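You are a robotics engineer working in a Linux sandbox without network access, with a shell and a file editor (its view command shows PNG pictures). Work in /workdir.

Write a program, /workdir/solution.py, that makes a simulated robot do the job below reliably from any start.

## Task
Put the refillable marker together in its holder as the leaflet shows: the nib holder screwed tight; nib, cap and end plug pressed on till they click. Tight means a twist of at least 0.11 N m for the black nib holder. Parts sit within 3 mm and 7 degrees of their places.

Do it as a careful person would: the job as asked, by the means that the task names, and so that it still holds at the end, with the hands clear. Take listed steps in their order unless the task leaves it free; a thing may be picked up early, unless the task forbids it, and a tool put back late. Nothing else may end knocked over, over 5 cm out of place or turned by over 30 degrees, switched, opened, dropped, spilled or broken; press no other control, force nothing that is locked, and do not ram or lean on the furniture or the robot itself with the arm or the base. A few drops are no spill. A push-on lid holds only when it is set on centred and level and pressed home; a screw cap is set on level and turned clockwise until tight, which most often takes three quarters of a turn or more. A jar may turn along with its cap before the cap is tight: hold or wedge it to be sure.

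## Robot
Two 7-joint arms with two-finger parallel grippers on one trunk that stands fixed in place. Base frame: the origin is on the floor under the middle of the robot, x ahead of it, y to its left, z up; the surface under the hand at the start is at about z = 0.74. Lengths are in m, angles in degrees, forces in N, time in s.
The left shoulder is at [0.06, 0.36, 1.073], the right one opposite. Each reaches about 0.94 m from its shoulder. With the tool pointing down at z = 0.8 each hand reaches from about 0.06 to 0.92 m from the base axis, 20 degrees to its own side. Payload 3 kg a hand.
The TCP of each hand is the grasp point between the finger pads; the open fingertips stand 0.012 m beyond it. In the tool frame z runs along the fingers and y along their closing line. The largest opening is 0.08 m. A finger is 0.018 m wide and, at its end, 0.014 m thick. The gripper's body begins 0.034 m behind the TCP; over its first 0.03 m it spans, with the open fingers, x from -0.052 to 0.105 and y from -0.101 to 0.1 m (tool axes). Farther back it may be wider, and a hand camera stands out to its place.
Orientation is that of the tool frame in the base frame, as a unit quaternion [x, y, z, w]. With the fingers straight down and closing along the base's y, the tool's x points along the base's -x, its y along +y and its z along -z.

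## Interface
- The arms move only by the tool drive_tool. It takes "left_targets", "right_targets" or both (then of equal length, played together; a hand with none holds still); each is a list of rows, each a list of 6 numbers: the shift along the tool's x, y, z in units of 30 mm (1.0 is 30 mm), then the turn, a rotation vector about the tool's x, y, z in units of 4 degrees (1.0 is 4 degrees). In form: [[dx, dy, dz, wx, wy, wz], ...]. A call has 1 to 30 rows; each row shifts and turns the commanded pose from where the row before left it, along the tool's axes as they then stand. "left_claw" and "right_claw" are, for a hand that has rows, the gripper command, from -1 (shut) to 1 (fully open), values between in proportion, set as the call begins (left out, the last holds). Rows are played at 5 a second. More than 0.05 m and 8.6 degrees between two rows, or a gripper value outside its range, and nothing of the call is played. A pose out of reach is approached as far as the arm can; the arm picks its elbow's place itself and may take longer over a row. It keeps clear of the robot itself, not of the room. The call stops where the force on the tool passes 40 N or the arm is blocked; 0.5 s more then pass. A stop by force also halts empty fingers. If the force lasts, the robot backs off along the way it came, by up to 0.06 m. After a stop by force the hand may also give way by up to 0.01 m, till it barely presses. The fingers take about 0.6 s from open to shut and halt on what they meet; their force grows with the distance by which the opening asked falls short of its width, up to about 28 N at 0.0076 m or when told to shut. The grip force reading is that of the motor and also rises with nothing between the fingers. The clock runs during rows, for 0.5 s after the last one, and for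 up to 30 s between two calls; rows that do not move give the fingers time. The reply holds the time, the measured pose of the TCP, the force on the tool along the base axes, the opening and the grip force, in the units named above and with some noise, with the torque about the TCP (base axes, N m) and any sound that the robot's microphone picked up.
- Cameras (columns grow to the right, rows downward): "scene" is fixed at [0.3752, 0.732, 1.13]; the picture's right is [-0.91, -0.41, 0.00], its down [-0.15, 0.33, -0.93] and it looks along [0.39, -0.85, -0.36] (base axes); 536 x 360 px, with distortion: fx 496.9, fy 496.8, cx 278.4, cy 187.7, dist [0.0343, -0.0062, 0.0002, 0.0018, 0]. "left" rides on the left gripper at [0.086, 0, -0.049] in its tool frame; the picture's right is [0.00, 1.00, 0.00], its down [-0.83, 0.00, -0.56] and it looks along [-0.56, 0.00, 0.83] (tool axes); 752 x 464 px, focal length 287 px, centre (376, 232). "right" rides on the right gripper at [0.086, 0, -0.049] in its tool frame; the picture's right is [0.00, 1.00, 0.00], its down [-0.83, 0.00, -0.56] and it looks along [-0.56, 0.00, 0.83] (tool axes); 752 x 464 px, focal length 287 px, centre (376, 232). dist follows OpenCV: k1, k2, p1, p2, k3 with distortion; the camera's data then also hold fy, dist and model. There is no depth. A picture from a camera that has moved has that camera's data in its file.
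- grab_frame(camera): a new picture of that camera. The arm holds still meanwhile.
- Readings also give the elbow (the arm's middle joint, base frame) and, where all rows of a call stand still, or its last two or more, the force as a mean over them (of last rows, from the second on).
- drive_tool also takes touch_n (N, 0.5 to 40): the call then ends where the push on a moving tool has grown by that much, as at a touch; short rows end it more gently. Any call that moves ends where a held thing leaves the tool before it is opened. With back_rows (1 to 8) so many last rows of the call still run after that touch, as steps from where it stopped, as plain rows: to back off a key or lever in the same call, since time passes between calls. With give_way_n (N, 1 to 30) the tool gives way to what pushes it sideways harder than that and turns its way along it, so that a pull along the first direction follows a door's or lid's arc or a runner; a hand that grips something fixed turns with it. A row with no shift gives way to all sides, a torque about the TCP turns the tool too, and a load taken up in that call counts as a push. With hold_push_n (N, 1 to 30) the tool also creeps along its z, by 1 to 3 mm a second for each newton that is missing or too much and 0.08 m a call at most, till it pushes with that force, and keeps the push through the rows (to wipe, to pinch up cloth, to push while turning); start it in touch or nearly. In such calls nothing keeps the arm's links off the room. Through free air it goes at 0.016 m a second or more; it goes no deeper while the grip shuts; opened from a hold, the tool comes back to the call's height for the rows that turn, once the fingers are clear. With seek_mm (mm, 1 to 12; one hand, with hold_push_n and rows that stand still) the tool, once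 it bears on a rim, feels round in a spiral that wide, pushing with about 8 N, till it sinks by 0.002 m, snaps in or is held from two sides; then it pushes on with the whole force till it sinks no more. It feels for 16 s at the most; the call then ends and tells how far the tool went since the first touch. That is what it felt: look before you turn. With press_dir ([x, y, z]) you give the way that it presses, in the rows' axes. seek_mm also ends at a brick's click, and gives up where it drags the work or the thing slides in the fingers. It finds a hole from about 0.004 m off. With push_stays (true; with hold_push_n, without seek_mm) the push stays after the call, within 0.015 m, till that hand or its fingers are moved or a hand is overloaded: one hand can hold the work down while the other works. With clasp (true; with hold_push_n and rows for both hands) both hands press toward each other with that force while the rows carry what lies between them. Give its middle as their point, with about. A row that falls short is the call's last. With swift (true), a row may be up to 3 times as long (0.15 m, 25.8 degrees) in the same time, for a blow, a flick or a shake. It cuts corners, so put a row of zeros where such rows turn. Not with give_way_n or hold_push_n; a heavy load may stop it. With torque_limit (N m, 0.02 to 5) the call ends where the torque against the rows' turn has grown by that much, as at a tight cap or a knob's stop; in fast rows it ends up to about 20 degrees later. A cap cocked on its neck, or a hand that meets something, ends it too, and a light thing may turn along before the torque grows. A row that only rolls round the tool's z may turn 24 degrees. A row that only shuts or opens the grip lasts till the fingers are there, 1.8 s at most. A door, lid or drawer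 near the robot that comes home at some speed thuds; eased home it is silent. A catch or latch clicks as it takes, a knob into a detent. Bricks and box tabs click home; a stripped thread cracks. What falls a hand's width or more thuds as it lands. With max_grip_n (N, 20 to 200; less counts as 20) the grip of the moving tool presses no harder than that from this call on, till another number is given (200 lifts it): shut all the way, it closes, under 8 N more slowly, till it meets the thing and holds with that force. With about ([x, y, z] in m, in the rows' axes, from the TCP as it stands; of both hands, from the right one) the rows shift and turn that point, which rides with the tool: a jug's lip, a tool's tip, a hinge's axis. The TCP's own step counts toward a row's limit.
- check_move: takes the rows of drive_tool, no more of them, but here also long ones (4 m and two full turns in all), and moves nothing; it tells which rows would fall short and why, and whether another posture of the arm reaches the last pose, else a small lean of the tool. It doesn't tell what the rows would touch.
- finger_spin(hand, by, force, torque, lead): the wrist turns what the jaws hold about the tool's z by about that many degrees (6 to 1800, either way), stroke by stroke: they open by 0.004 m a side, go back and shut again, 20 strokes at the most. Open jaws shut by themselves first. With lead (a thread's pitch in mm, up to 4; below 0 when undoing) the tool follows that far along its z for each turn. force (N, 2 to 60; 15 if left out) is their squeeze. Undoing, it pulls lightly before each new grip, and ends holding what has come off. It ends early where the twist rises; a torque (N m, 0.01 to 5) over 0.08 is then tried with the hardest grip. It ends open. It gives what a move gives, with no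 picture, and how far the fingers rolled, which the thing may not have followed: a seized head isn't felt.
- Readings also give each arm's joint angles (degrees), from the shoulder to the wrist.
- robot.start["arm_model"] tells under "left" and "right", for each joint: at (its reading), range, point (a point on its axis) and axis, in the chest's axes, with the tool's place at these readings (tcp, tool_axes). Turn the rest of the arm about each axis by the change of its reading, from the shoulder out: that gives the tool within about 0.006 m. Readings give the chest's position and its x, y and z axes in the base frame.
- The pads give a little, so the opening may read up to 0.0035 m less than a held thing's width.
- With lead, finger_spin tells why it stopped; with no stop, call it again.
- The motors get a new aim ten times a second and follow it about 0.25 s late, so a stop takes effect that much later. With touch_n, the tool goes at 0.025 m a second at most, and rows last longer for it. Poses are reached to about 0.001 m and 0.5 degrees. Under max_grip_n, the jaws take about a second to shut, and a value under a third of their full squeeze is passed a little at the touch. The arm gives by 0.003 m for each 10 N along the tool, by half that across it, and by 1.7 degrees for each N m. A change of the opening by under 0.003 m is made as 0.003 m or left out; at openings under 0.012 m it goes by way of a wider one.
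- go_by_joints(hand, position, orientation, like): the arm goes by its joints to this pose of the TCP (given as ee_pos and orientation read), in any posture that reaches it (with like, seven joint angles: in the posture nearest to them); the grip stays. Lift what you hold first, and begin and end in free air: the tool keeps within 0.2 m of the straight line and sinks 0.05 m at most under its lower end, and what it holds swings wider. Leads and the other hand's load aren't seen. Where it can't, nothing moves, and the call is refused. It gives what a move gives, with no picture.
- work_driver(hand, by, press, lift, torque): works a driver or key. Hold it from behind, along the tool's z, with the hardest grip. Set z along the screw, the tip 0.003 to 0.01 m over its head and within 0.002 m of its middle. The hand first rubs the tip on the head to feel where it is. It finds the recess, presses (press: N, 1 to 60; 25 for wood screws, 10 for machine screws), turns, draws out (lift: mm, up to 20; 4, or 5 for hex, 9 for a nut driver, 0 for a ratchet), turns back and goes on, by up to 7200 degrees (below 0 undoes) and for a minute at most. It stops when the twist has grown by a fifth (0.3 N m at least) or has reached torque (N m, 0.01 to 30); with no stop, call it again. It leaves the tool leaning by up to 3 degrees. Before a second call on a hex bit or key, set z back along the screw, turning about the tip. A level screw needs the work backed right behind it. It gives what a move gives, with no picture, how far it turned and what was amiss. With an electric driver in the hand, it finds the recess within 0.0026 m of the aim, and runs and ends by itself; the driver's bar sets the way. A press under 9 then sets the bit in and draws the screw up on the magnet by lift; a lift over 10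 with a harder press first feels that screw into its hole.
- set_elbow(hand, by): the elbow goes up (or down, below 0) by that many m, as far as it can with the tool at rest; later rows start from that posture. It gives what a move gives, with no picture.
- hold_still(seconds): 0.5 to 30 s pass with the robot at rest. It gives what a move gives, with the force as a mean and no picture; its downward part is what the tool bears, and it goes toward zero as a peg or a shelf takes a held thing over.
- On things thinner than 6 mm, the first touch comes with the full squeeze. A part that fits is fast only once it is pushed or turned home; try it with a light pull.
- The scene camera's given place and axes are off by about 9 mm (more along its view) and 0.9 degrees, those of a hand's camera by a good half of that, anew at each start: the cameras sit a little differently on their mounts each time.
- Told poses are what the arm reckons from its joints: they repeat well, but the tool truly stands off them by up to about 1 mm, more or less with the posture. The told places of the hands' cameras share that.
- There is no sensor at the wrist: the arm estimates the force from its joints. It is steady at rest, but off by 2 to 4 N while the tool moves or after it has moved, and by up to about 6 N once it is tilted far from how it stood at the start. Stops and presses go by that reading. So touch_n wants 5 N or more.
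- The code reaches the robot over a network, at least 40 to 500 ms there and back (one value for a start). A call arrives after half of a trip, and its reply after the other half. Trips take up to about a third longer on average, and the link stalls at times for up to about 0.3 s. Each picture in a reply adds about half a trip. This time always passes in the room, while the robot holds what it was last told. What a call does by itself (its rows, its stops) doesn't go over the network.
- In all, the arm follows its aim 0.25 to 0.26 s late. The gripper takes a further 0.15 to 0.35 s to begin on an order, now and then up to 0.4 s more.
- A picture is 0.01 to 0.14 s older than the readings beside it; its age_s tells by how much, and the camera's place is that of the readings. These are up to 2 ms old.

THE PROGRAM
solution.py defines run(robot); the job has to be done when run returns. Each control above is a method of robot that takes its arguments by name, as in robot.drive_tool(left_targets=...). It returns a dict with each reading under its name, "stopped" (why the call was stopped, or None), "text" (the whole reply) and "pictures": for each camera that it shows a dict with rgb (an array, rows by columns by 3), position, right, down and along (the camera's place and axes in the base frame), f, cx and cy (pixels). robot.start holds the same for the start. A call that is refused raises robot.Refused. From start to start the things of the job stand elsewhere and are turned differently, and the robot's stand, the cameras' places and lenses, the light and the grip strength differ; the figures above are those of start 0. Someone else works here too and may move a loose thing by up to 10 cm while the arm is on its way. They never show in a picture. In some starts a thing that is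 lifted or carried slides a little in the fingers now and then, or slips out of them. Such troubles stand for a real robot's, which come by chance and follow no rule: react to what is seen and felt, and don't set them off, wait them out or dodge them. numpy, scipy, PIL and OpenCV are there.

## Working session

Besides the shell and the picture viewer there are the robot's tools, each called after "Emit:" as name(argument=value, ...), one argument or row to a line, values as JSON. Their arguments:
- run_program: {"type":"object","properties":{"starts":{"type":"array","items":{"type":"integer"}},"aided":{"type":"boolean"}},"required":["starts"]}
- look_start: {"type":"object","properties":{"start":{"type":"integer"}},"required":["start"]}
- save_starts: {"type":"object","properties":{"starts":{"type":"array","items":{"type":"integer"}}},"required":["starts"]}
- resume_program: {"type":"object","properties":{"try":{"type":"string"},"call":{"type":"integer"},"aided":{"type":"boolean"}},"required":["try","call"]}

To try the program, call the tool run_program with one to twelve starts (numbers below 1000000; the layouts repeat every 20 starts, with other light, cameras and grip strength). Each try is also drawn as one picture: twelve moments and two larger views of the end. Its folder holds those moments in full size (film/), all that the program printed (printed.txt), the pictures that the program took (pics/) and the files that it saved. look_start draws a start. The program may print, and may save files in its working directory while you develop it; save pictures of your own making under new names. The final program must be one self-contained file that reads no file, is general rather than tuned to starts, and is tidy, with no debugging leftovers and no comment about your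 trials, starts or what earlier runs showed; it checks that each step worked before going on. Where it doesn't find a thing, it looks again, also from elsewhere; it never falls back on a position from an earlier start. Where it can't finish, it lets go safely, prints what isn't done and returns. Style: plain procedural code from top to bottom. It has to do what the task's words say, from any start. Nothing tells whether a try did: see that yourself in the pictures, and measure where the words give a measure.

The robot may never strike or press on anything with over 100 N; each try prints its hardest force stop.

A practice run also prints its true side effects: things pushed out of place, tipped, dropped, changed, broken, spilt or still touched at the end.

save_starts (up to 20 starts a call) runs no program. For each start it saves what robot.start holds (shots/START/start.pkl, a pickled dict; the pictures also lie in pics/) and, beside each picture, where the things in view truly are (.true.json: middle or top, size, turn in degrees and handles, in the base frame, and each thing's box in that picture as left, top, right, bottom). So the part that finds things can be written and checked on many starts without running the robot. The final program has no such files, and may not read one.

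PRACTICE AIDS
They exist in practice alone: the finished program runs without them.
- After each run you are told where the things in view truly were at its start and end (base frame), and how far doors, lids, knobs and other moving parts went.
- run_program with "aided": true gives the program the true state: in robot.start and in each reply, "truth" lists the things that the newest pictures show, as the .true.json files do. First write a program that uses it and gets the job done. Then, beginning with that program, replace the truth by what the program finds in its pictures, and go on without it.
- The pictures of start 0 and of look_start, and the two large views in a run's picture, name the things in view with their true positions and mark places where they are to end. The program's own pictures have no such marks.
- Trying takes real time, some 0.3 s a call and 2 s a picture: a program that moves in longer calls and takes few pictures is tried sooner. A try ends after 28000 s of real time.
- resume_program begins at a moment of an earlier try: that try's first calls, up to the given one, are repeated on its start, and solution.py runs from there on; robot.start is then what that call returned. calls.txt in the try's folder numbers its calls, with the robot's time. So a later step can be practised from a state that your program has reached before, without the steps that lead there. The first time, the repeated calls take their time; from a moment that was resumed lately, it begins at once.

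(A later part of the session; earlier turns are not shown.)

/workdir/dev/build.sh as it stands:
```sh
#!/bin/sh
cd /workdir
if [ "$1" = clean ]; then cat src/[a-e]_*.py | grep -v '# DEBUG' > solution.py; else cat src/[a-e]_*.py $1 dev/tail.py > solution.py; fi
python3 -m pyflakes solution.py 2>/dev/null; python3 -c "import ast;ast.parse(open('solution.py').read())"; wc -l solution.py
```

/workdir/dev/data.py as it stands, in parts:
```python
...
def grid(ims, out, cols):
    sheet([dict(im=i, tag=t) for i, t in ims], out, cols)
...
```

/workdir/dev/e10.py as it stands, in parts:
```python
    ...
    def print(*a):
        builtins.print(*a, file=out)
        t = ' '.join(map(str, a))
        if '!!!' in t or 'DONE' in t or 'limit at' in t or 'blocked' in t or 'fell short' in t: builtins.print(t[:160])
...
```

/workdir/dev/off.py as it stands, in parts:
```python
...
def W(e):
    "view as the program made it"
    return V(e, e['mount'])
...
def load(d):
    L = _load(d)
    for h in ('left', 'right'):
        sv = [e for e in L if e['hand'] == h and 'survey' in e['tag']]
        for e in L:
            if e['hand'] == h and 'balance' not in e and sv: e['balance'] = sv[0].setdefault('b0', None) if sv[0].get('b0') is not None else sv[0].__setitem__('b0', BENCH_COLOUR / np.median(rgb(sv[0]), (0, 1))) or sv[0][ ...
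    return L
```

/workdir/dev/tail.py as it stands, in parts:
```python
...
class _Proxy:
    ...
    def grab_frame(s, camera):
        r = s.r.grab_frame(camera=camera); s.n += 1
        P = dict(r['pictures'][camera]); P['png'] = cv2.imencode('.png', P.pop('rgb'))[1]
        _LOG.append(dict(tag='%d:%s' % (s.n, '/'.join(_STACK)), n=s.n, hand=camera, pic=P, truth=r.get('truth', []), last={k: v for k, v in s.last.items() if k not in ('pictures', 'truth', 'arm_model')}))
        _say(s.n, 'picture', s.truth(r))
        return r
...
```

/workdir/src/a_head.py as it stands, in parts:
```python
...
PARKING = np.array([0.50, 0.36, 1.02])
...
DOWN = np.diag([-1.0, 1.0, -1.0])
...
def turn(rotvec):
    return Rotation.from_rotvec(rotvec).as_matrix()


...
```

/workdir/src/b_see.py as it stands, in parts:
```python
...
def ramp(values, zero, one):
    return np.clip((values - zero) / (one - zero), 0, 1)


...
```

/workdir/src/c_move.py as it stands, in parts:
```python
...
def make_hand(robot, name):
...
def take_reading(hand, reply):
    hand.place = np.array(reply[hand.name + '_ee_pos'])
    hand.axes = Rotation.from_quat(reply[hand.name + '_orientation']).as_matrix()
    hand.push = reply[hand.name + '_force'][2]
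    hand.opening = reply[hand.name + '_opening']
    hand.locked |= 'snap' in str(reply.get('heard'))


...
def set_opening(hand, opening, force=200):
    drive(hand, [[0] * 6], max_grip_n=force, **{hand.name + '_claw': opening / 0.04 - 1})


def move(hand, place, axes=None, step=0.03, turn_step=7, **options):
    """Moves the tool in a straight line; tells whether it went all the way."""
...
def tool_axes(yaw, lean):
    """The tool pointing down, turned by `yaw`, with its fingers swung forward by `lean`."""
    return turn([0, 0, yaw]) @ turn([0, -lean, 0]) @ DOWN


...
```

Emit:
run_program(
  starts=[340,342,343,345,347,349,351,354],
  aided=true,
)

```text
start 340: the program ran to its end; ended at 267 s after 173 calls; force stops 0; side effects: none; picture: runs/024_start340/film.png
truly, at the start (base frame, m): steel marker holder middle [0.698, 0.084, 0.764], turned -163.0 degrees; marker barrel middle [0.734, 0.302, 0.797], turned -111.0 degrees; teal ink cartridge middle [0.706, 0.231, 0.799], turned -111.0 degrees; teal collar middle [0.647, 0.295, 0.754], turned -111.0 degrees; black nib holder middle [0.729, -0.082, 0.766], turned -90.0 degrees; felt nib middle [0.649, -0.082, 0.764], turned -90.0 degrees; white marker cap middle [0.729, -0.158, 0.775], turned -90.0 degrees; teal end plug middle [0.649, -0.158, 0.754], turned -90.0 degrees; nib tray middle [0.689, -0.12, 0.75], turned -90.0 degrees; barrel tray middle [0.683, 0.281, 0.753], turned -111.0 degrees
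truly, at the end (base frame, m): steel marker holder middle [0.698, 0.084, 0.764], turned -163.0 degrees; marker barrel middle [0.682, 0.228, 0.758], turned -163.0 degrees; teal ink cartridge middle [0.708, 0.232, 0.799], turned -116.0 degrees; teal collar middle [0.684, 0.148, 0.744], turned -108.0 degrees; black nib holder middle [0.726, -0.087, 0.756], turned 156.0 degrees; felt nib middle [0.649, -0.083, 0.764], turned -47.0 degrees; white marker cap middle [0.729, -0.159, 0.775], turned -89.0 degrees; teal end plug middle [0.787, 0.064, 0.748], turned -37.0 degrees; barrel tray middle [0.685, 0.282, 0.753], turned -111.0 degrees; nib tray middle [0.689, -0.121, 0.75], turned -90.0 degrees
the cap slipped out of the fingers
barrel h217 d85 z3 t95; cartridge h222 d1 z5 t0; collar h177 d0 z0 t0; nib holder h198 d39 z-2 t98; nib h187 d1 z7 t0; end plug h235 d188 z-5 t36
{'choose_grip': 9, 'check_grip': 7}

start 342: the program ran to its end; ended at 246 s after 164 calls; force stops 0; side effects: none; picture: runs/024_start342/film.png
truly, at the start (base frame, m): steel marker holder middle [0.586, 0.071, 0.764], turned -36.0 degrees; marker barrel middle [0.681, 0.31, 0.797], turned -100.0 degrees; teal ink cartridge middle [0.668, 0.236, 0.799], turned -100.0 degrees; teal collar middle [0.598, 0.287, 0.754], turned -100.0 degrees; black nib holder middle [0.679, -0.082, 0.766], turned -90.0 degrees; felt nib middle [0.599, -0.082, 0.764], turned -90.0 degrees; white marker cap middle [0.679, -0.158, 0.775], turned -90.0 degrees; teal end plug middle [0.599, -0.158, 0.754], turned -90.0 degrees; nib tray middle [0.639, -0.12, 0.75], turned -90.0 degrees; barrel tray middle [0.635, 0.28, 0.753], turned -100.0 degrees
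truly, at the end (base frame, m): steel marker holder middle [0.586, 0.071, 0.764], turned -36.0 degrees; marker barrel middle [0.682, 0.309, 0.797], turned -101.0 degrees; teal ink cartridge middle [0.655, 0.208, 0.799], turned -101.0 degrees; teal collar middle [0.598, 0.287, 0.754], turned -101.0 degrees; black nib holder middle [0.679, -0.082, 0.766], turned -90.0 degrees; felt nib middle [0.579, -0.013, 0.746], turned 153.0 degrees; white marker cap middle [0.651, -0.087, 0.775], turned -90.0 degrees; teal end plug middle [0.545, -0.038, 0.752], turned -121.0 degrees; barrel tray middle [0.636, 0.279, 0.753], turned -101.0 degrees; nib tray middle [0.639, -0.12, 0.75], turned -90.0 degrees
barrel h155 d2 z5 t0; cartridge h263 d1 z5 t0; collar h119 d0 z9 t3; nib holder h197 d0 z5 t0; nib h210 d18 z-1 t90; cap h247 d0 z5 t0; end plug h235 d69 z-3 t136
{'check_grip': 7}

start 343: the program ran to its end; ended at 231 s after 168 calls; force stops 0; side effects: none; picture: runs/024_start343/film.png
truly, at the start (base frame, m): steel marker holder middle [0.649, 0.019, 0.764], turned 89.0 degrees; marker barrel middle [0.686, 0.262, 0.797], turned -104.0 degrees; teal ink cartridge middle [0.667, 0.188, 0.799], turned -104.0 degrees; teal collar middle [0.601, 0.244, 0.754], turned -104.0 degrees; black nib holder middle [0.687, -0.164, 0.766], turned -95.0 degrees; felt nib middle [0.607, -0.156, 0.764], turned -95.0 degrees; white marker cap middle [0.68, -0.24, 0.775], turned -95.0 degrees; teal end plug middle [0.6, -0.232, 0.754], turned -95.0 degrees; barrel tray middle [0.638, 0.235, 0.753], turned -104.0 degrees; marker leaflet middle [0.868, 0.139, 0.873], turned -88.0 degrees; nib tray middle [0.643, -0.198, 0.75], turned -95.0 degrees
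truly, at the end (base frame, m): steel marker holder middle [0.649, 0.019, 0.764], turned 89.0 degrees; marker barrel middle [0.617, 0.124, 0.75], turned -82.0 degrees; teal ink cartridge middle [0.627, 0.153, 0.769], turned -43.0 degrees; teal collar middle [0.606, 0.222, 0.749], turned -104.0 degrees; black nib holder middle [0.643, -0.199, 0.766], turned -93.0 degrees; felt nib middle [0.607, -0.157, 0.764], turned -141.0 degrees; white marker cap middle [0.679, -0.08, 0.752], turned -152.0 degrees; teal end plug middle [0.442, -0.253, 0.747], turned 121.0 degrees; barrel tray middle [0.638, 0.235, 0.753], turned -104.0 degrees; nib tray middle [0.643, -0.198, 0.75], turned -95.0 degrees
barrel h219 d51 z-5 t90; cartridge h256 d52 z18 t94; collar h176 d4 z5 t0; nib holder h135 d0 z5 t0; nib h171 d0 z7 t0; cap h247 d49 z-5 t90; end plug h213 d159 z0 t180
{'choose_grip': 8, 'check_grip': 7}

start 345: the program ran to its end; ended at 231 s after 161 calls; force stops 0; side effects: none; picture: runs/024_start345/film.png
truly, at the start (base frame, m): steel marker holder middle [0.782, -0.037, 0.764], turned -101.0 degrees; marker barrel middle [0.763, 0.224, 0.797], turned -69.0 degrees; teal ink cartridge middle [0.79, 0.153, 0.799], turned -69.0 degrees; teal collar middle [0.704, 0.161, 0.754], turned -69.0 degrees; black nib holder middle [0.779, -0.182, 0.766], turned -90.0 degrees; felt nib middle [0.699, -0.182, 0.764], turned -90.0 degrees; white marker cap middle [0.779, -0.258, 0.775], turned -90.0 degrees; teal end plug middle [0.699, -0.258, 0.754], turned -90.0 degrees; barrel tray middle [0.739, 0.175, 0.753], turned -69.0 degrees; nib tray middle [0.739, -0.22, 0.75], turned -90.0 degrees
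truly, at the end (base frame, m): steel marker holder middle [0.782, -0.037, 0.764], turned -101.0 degrees; marker barrel middle [0.763, 0.224, 0.797], turned -68.0 degrees; teal ink cartridge middle [0.79, 0.154, 0.799], turned -70.0 degrees; teal collar middle [0.703, 0.161, 0.754], turned -67.0 degrees; black nib holder middle [0.778, -0.182, 0.766], turned -91.0 degrees; felt nib middle [0.699, -0.182, 0.764], turned -91.0 degrees; white marker cap middle [0.745, -0.254, 0.757], turned 46.0 degrees; teal end plug middle [0.653, -0.111, 0.748], turned 15.0 degrees; nib tray middle [0.739, -0.219, 0.75], turned -90.0 degrees; barrel tray middle [0.739, 0.174, 0.753], turned -69.0 degrees
barrel h159 d0 z5 t0; cartridge h194 d2 z5 t0; collar h156 d0 z9 t3; nib holder h150 d1 z5 t0; nib h127 d0 z7 t0; cap h248 d78 z3 t90; end plug h235 d144 z-7 t36
{'check_grip': 7}

start 347: the program ran to its end; ended at 301 s after 195 calls; force stops 0; side effects: none; picture: runs/024_start347/film.png
truly, at the start (base frame, m): steel marker holder middle [0.694, -0.003, 0.764], turned -67.0 degrees; marker barrel middle [0.679, 0.248, 0.797], turned -90.0 degrees; teal ink cartridge middle [0.679, 0.172, 0.799], turned -90.0 degrees; teal collar middle [0.601, 0.21, 0.754], turned -90.0 degrees; black nib holder middle [0.679, -0.132, 0.766], turned -90.0 degrees; felt nib middle [0.599, -0.132, 0.764], turned -90.0 degrees; white marker cap middle [0.679, -0.208, 0.775], turned -90.0 degrees; teal end plug middle [0.599, -0.208, 0.754], turned -90.0 degrees; barrel tray middle [0.639, 0.21, 0.753], turned -90.0 degrees; nib tray middle [0.639, -0.17, 0.75], turned -90.0 degrees; marker leaflet middle [0.909, -0.091, 0.873], turned -95.0 degrees
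truly, at the end (base frame, m): steel marker holder middle [0.694, -0.003, 0.764], turned -67.0 degrees; marker barrel middle [0.682, 0.199, 0.797], turned -90.0 degrees; teal ink cartridge middle [0.679, 0.172, 0.799], turned -90.0 degrees; teal collar middle [0.615, 0.181, 0.749], turned -90.0 degrees; black nib holder middle [0.678, -0.131, 0.766], turned -90.0 degrees; felt nib middle [0.599, -0.132, 0.764], turned -88.0 degrees; white marker cap middle [0.798, -0.092, 0.752], turned -3.0 degrees; teal end plug middle [0.669, -0.058, 0.769], turned -90.0 degrees; barrel tray middle [0.639, 0.21, 0.753], turned -90.0 degrees; nib tray middle [0.639, -0.17, 0.75], turned -90.0 degrees
the cartridge could not be picked up
barrel h219 d1 z5 t0; collar h177 d1 z5 t0; nib holder h143 d0 z5 t0; nib h188 d2 z7 t0; cap h246 d114 z-3 t90; end plug h234 d1 z22 t0
{'choose_grip': 14, 'check_grip': 6}

start 349: the program ran to its end; ended at 271 s after 161 calls; force stops 0; side effects: none; picture: runs/024_start349/film.png
truly, at the start (base frame, m): steel marker holder middle [0.603, -0.026, 0.764], turned -26.0 degrees; marker barrel middle [0.671, 0.195, 0.797], turned -81.0 degrees; teal ink cartridge middle [0.683, 0.12, 0.799], turned -81.0 degrees; teal collar middle [0.6, 0.145, 0.754], turned -81.0 degrees; black nib holder middle [0.679, -0.182, 0.766], turned -90.0 degrees; felt nib middle [0.599, -0.182, 0.764], turned -90.0 degrees; white marker cap middle [0.679, -0.258, 0.775], turned -90.0 degrees; teal end plug middle [0.599, -0.258, 0.754], turned -90.0 degrees; barrel tray middle [0.638, 0.151, 0.753], turned -81.0 degrees; nib tray middle [0.639, -0.22, 0.75], turned -90.0 degrees; marker leaflet middle [0.876, -0.019, 0.873], turned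 -97.0 degrees
truly, at the end (base frame, m): steel marker holder middle [0.603, -0.026, 0.764], turned -26.0 degrees; marker barrel middle [0.671, 0.195, 0.797], turned -81.0 degrees; teal ink cartridge middle [0.625, 0.013, 0.816], turned -81.0 degrees; teal collar middle [0.595, 0.121, 0.749], turned -84.0 degrees; black nib holder middle [0.68, -0.177, 0.766], turned -90.0 degrees; felt nib middle [0.601, -0.108, 0.757], turned -90.0 degrees; white marker cap middle [0.622, -0.184, 0.757], turned -162.0 degrees; teal end plug middle [0.577, -0.236, 0.752], turned 101.0 degrees; nib tray middle [0.639, -0.22, 0.75], turned -90.0 degrees; barrel tray middle [0.638, 0.152, 0.753], turned -81.0 degrees
barrel h218 d0 z5 t0; cartridge h263 d0 z22 t0; collar h177 d21 z5 t0; nib holder h187 d5 z5 t0; nib h208 d1 z0 t0; cap h247 d74 z2 t90; end plug h215 d30 z5 t180
{'check_grip': 7}

start 351: the program ran to its end; ended at 252 s after 150 calls; force stops 0; side effects: none; picture: runs/024_start351/film.png
truly, at the start (base frame, m): steel marker holder middle [0.644, -0.04, 0.764], turned 53.0 degrees; marker barrel middle [0.727, 0.195, 0.797], turned -86.0 degrees; teal ink cartridge middle [0.733, 0.119, 0.799], turned -86.0 degrees; teal collar middle [0.652, 0.152, 0.754], turned -86.0 degrees; black nib holder middle [0.729, -0.182, 0.766], turned -90.0 degrees; felt nib middle [0.649, -0.182, 0.764], turned -90.0 degrees; white marker cap middle [0.729, -0.258, 0.775], turned -90.0 degrees; teal end plug middle [0.649, -0.258, 0.754], turned -90.0 degrees; barrel tray middle [0.69, 0.154, 0.753], turned -86.0 degrees; nib tray middle [0.689, -0.22, 0.75], turned -90.0 degrees; marker leaflet middle [0.922, -0.162, 0.873], turned -91.0 degrees
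truly, at the end (base frame, m): steel marker holder middle [0.644, -0.04, 0.764], turned 53.0 degrees; marker barrel middle [0.728, 0.195, 0.797], turned -86.0 degrees; teal ink cartridge middle [0.748, 0.048, 0.752], turned -17.0 degrees; teal collar middle [0.653, 0.153, 0.754], turned -87.0 degrees; black nib holder middle [0.667, -0.076, 0.783], turned -90.0 degrees; felt nib middle [0.646, -0.07, 0.779], turned -90.0 degrees; white marker cap middle [0.699, -0.183, 0.775], turned -90.0 degrees; teal end plug middle [0.651, -0.219, 0.752], turned -90.0 degrees; nib tray middle [0.689, -0.22, 0.75], turned -90.0 degrees; barrel tray middle [0.691, 0.154, 0.753], turned -86.0 degrees
barrel h215 d1 z5 t0; cartridge h262 d52 z-1 t97; collar h120 d1 z8 t7; nib holder h199 d1 z22 t0; nib h208 d0 z22 t0; cap h246 d0 z5 t0; end plug h235 d2 z5 t0
{'check_grip': 7}

start 354: the program ran to its end; ended at 229 s after 155 calls; force stops 0; side effects: none; picture: runs/024_start354/film.png
truly, at the start (base frame, m): steel marker holder middle [0.696, -0.025, 0.764], turned -167.0 degrees; marker barrel middle [0.673, 0.22, 0.797], turned -83.0 degrees; teal ink cartridge middle [0.682, 0.144, 0.799], turned -83.0 degrees; teal collar middle [0.6, 0.173, 0.754], turned -83.0 degrees; black nib holder middle [0.679, -0.182, 0.766], turned -90.0 degrees; felt nib middle [0.599, -0.182, 0.764], turned -90.0 degrees; white marker cap middle [0.679, -0.258, 0.775], turned -90.0 degrees; teal end plug middle [0.599, -0.258, 0.754], turned -90.0 degrees; barrel tray middle [0.638, 0.177, 0.753], turned -83.0 degrees; nib tray middle [0.639, -0.22, 0.75], turned -90.0 degrees
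truly, at the end (base frame, m): steel marker holder middle [0.696, -0.025, 0.764], turned -167.0 degrees; marker barrel middle [0.673, 0.22, 0.797], turned -83.0 degrees; teal ink cartridge middle [0.682, 0.144, 0.799], turned -85.0 degrees; teal collar middle [0.618, 0.137, 0.749], turned -82.0 degrees; black nib holder middle [0.678, -0.182, 0.766], turned -90.0 degrees; felt nib middle [0.673, -0.096, 0.746], turned -52.0 degrees; white marker cap middle [0.775, -0.123, 0.752], turned -3.0 degrees; teal end plug middle [0.638, -0.1, 0.747], turned 108.0 degrees; nib tray middle [0.639, -0.22, 0.75], turned -90.0 degrees; barrel tray middle [0.638, 0.178, 0.753], turned -83.0 degrees
barrel h209 d0 z5 t0; cartridge h224 d0 z5 t0; collar h177 d1 z5 t0; nib holder h149 d0 z5 t0; nib h208 d22 z-3 t90; cap h245 d86 z-4 t90; end plug h234 d32 z0 t180
{'check_grip': 7}
```

```bash
cd /workdir && cat > dev/t16.py <<'E'
import sys; sys.path.insert(0,'/workdir/dev')
from off import *
ims=[]
for d,k in (('340',-8),('343',-8),('343',-4),('351',-4),('354',-4),('349',-4)):
    L=load('/workdir/runs/024_start'+d); e=L[k]; ims.append((rgb(e),d+e['hand']))
grid(ims,'/workdir/dev/o.png',2)
print([t for t in L[-4]['truth'] if 'cap' in t['name']])
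E
python3 dev/t16.py
```

```text
[{'name': 'white marker cap', 'centre': [0.622, -0.184, 0.757], 'size': [0.024, 0.024, 0.06], 'yaw': -162.0, 'tilt': 90, 'foot_top_z': [0.742, 0.772]}]
```

View /workdir/dev/o.png

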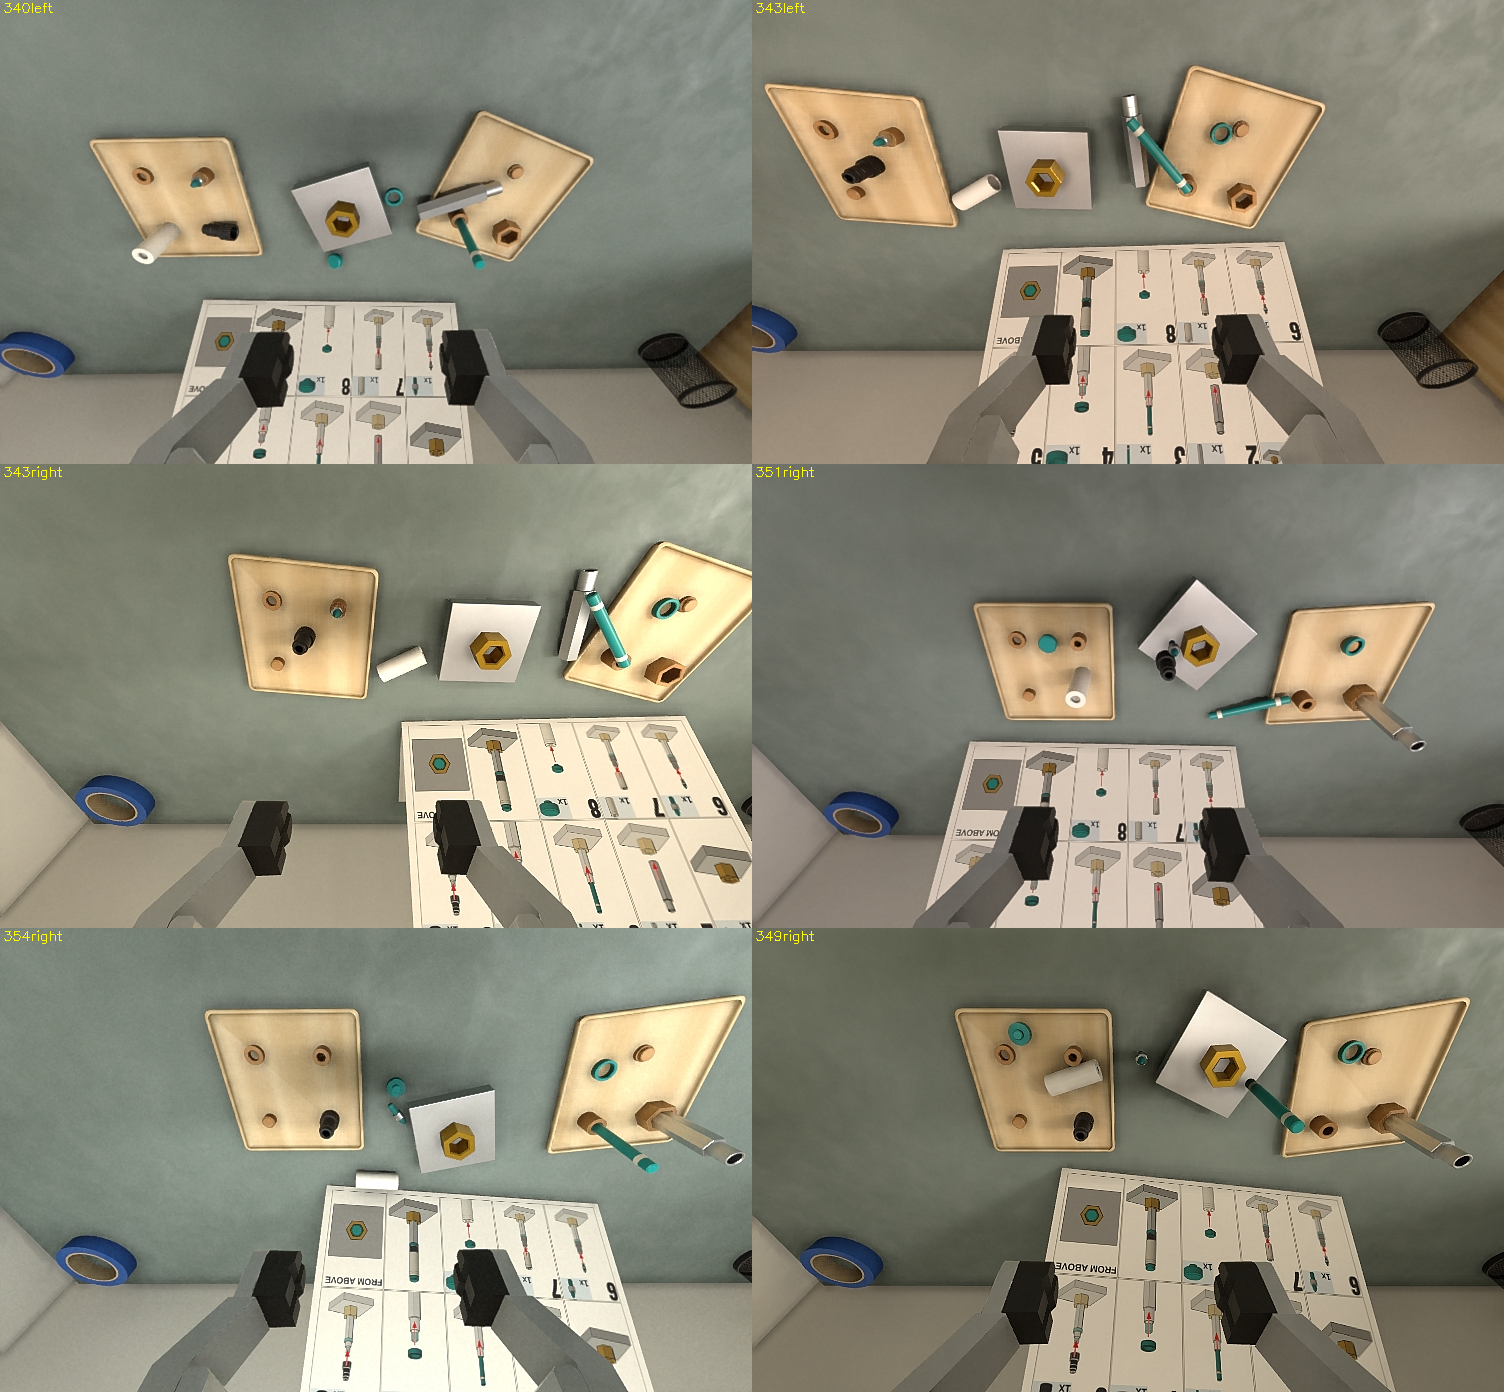

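```bash
cd /workdir && cat > dev/x21.py <<'E'


def run(robot):
    left, right = make_hand(robot, 'left'), make_hand(robot, 'right')
    X = np.array([1.0, 0, 0]); M = np.array([0.47, 0, 1.03])
    def goto(h, place, axes):
        r = robot.go_by_joints(hand=h.name, position=place.tolist(), orientation=Rotation.from_matrix(axes).as_quat().tolist(), like=robot.start[h.name + '_joint angles'])
        take_reading(h, r); print(h.name, 'go', r['stopped'], r[h.name + '_joint angles'], (1000 * (h.place - place)).round(1), r[h.name + '_elbow'])
    for name, alpha, gy, ty, sep, op in (('plug', 180, 90, 0, 0.017, 0.021), ('cap', 90, 90, -90, 0.035, 0.024), ('capflip', 120, -90, -90, 0.035, 0.024), ('nib', 90, 90, -90, 0.023, 0.007)):
        a = np.radians(alpha) / 2
        ga, ta = turn(a * X) @ tool_axes(np.radians(gy), 0), turn(-a * X) @ tool_axes(np.radians(ty), 0)
        try:
            set_opening(right, op); set_opening(left, 0.04)
            goto(right, M, ga); goto(left, M - (sep + 0.08) * ta[:, 2], ta)
            ok = move(left, M - sep * ta[:, 2], ta, step=0.01, touch_n=10)
            print(name, ok, (1000 * (left.place - M + sep * ta[:, 2])).round(1), robot.last['stopped'], robot.last['left_force'], robot.last['right_force'])
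            cv2.imwrite(name + '.png', robot.r.grab_frame(camera='scene')['pictures']['scene']['rgb'][..., ::-1])
            move(left, M - (sep + 0.08) * ta[:, 2], ta)
            goto(left, PARKING, DOWN); goto(right, PARKING * right.side, DOWN)
        except robot.Refused as t: print(name, t)
E
dev/build.sh dev/x21.py; cat > dev/t17.py <<'E'
import sys; sys.path.insert(0,'/workdir/dev')
from off import *
ims=[]
for d,k in (('340',-8),('343',-8),('343',-6),('347',-8)):
    L=load('/workdir/runs/024_start'+d); e=L[k]; v=W(e); c=(v.image/16)**2-8
    red=np.log((c[...,0]+5)/(c[...,1]+5)); yellow=np.log((c[...,1]+5)/(c[...,2]+5))
    m=ramp(red,0.0,0.05)*ramp(red+yellow,0.45,0.3)
    ims.append((np.repeat((255*m).astype(np.uint8)[:330,200:,None],3,2),d+e['hand']))
grid(ims,'/workdir/dev/o.png',2)
E
python3 dev/t17.py
```

```text
1006 solution.py
```

View /workdir/dev/o.png

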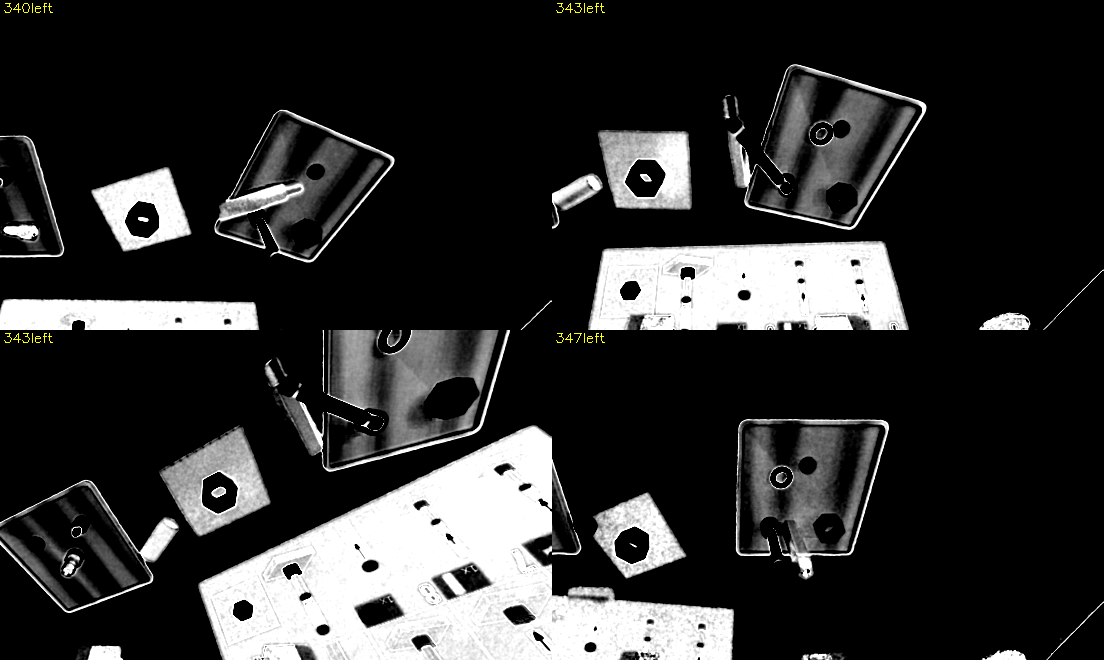

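Emit:
run_program(
  starts=[341],
  aided=true,
)

```text
start 341: the program ran to its end; ended at 97 s after 36 calls; force stops 0; side effects: none; picture: runs/025_start341/film.png
truly, at the start (base frame, m): steel marker holder middle [0.585, 0.016, 0.764], turned -17.0 degrees; marker barrel middle [0.67, 0.244, 0.797], turned -88.0 degrees; teal ink cartridge middle [0.673, 0.168, 0.799], turned -88.0 degrees; teal collar middle [0.594, 0.203, 0.754], turned -88.0 degrees; black nib holder middle [0.679, -0.132, 0.766], turned -90.0 degrees; felt nib middle [0.599, -0.132, 0.764], turned -90.0 degrees; white marker cap middle [0.679, -0.208, 0.775], turned -90.0 degrees; teal end plug middle [0.599, -0.208, 0.754], turned -90.0 degrees; barrel tray middle [0.632, 0.204, 0.753], turned -88.0 degrees; nib tray middle [0.639, -0.17, 0.75], turned -90.0 degrees
truly, at the end (base frame, m): steel marker holder middle [0.585, 0.016, 0.764], turned -17.0 degrees; marker barrel middle [0.67, 0.244, 0.797], turned -88.0 degrees; teal ink cartridge middle [0.673, 0.168, 0.799], turned -88.0 degrees; teal collar middle [0.594, 0.203, 0.754], turned -88.0 degrees; black nib holder middle [0.679, -0.132, 0.766], turned -90.0 degrees; felt nib middle [0.599, -0.132, 0.764], turned -90.0 degrees; white marker cap middle [0.679, -0.208, 0.775], turned -90.0 degrees; teal end plug middle [0.599, -0.208, 0.754], turned -90.0 degrees; barrel tray middle [0.632, 0.204, 0.753], turned -88.0 degrees; nib tray middle [0.639, -0.17, 0.75], turned -90.0 degrees
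right go None [-59.2, 92.9, 84.8, 147.8, -0.5, 1.2, -95.4] [0.5 0.3 0. ] [0.292, -0.589, 1.049]
left go None [-67.8, 9.2, 77.5, 145.6, 93.2, 77.4, -58.7] [-0.6 -0.5  0.3] [0.1601, 0.393, 1.3819]
plug True [ 0.7  0.8 -0.3] None [0.5, -0.8, 0.8] [4.2, 2.4, -2.3]
left go None [3.3, -14.8, -3.2, 143.0, -1.3, 51.8, 0.9] [-0.4 -0.1 -0.2] [0.0591, 0.3651, 1.3998]
right go None [2.3, -14.9, -2.3, 143.1, -0.6, 51.7, 0.5] [-0.7  0.   0.3] [0.0579, -0.3629, 1.4]
right go None [-57.4, 61.0, 91.5, 138.6, -50.0, 26.7, -25.8] [ 0.6 -0.2  0.8] [0.2779, -0.5481, 1.2281]
left go None [84.9, -33.8, -55.5, 143.0, 19.5, 35.3, -75.4] [ 0.1 -0.6 -0.5] [0.1159, 0.5019, 1.362]
cap True [0.  0.9 1.2] None [1.2, 2.0, 0.3] [2.9, 3.7, 0.1]
left go None [4.2, -14.8, -4.2, 142.9, -1.3, 51.9, 0.9] [ 0.2 -0.1  0.1] [0.0599, 0.3658, 1.4001]
right go None [2.2, -14.6, -2.1, 142.8, -0.5, 52.0, 0.7] [ 0.5  0.6 -0.2] [0.0598, -0.3631, 1.4]
right go None [66.6, -3.1, -34.9, 137.8, 86.3, 46.3, 54.7] [ 0.3  0.3 -0.4] [0.1232, -0.3319, 1.3921]
left go None [100.0, -70.4, -79.5, 148.9, -27.2, 27.0, -51.6] [-0.4 -0.4  0.1] [0.191, 0.634, 1.1931]
capflip True [1.1 0.8 0.3] None [0.6, 0.8, 2.2] [3.3, 3.9, -0.7]
left go None [3.8, -14.9, -3.7, 143.1, -1.4, 51.7, 1.3] [-0.3  0.1  0.1] [0.0591, 0.365, 1.4001]
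right go None [2.6, -14.9, -2.7, 143.2, -0.7, 51.6, 0.6] [-0.6 -0.6 -0.1] [0.0579, -0.364, 1.4]
right go None [-57.4, 61.7, 91.4, 138.6, -50.4, 27.1, -25.7] [-0.1 -0.3  0.1] [0.2788, -0.549, 1.2249]
left go None [87.4, -33.2, -57.2, 143.3, 19.8, 33.3, -75.4] [-0.1  0.2 -0.1] [0.1229, 0.4992, 1.3619]
nib True [ 0.   0.2 -0.4] None [1.0, 2.3, 0.0] [1.6, 3.1, -1.5]
left go None [4.0, -14.8, -3.9, 143.1, -1.4, 51.6, 1.2] [-0.2 -0.2 -0.7] [0.0589, 0.3661, 1.3998]
right go None [0.3, -14.9, -0.4, 143.1, -0.1, 51.7, 0.2] [-0.6 -0.4  0.2] [0.0591, -0.3611, 1.3998]
{}
```

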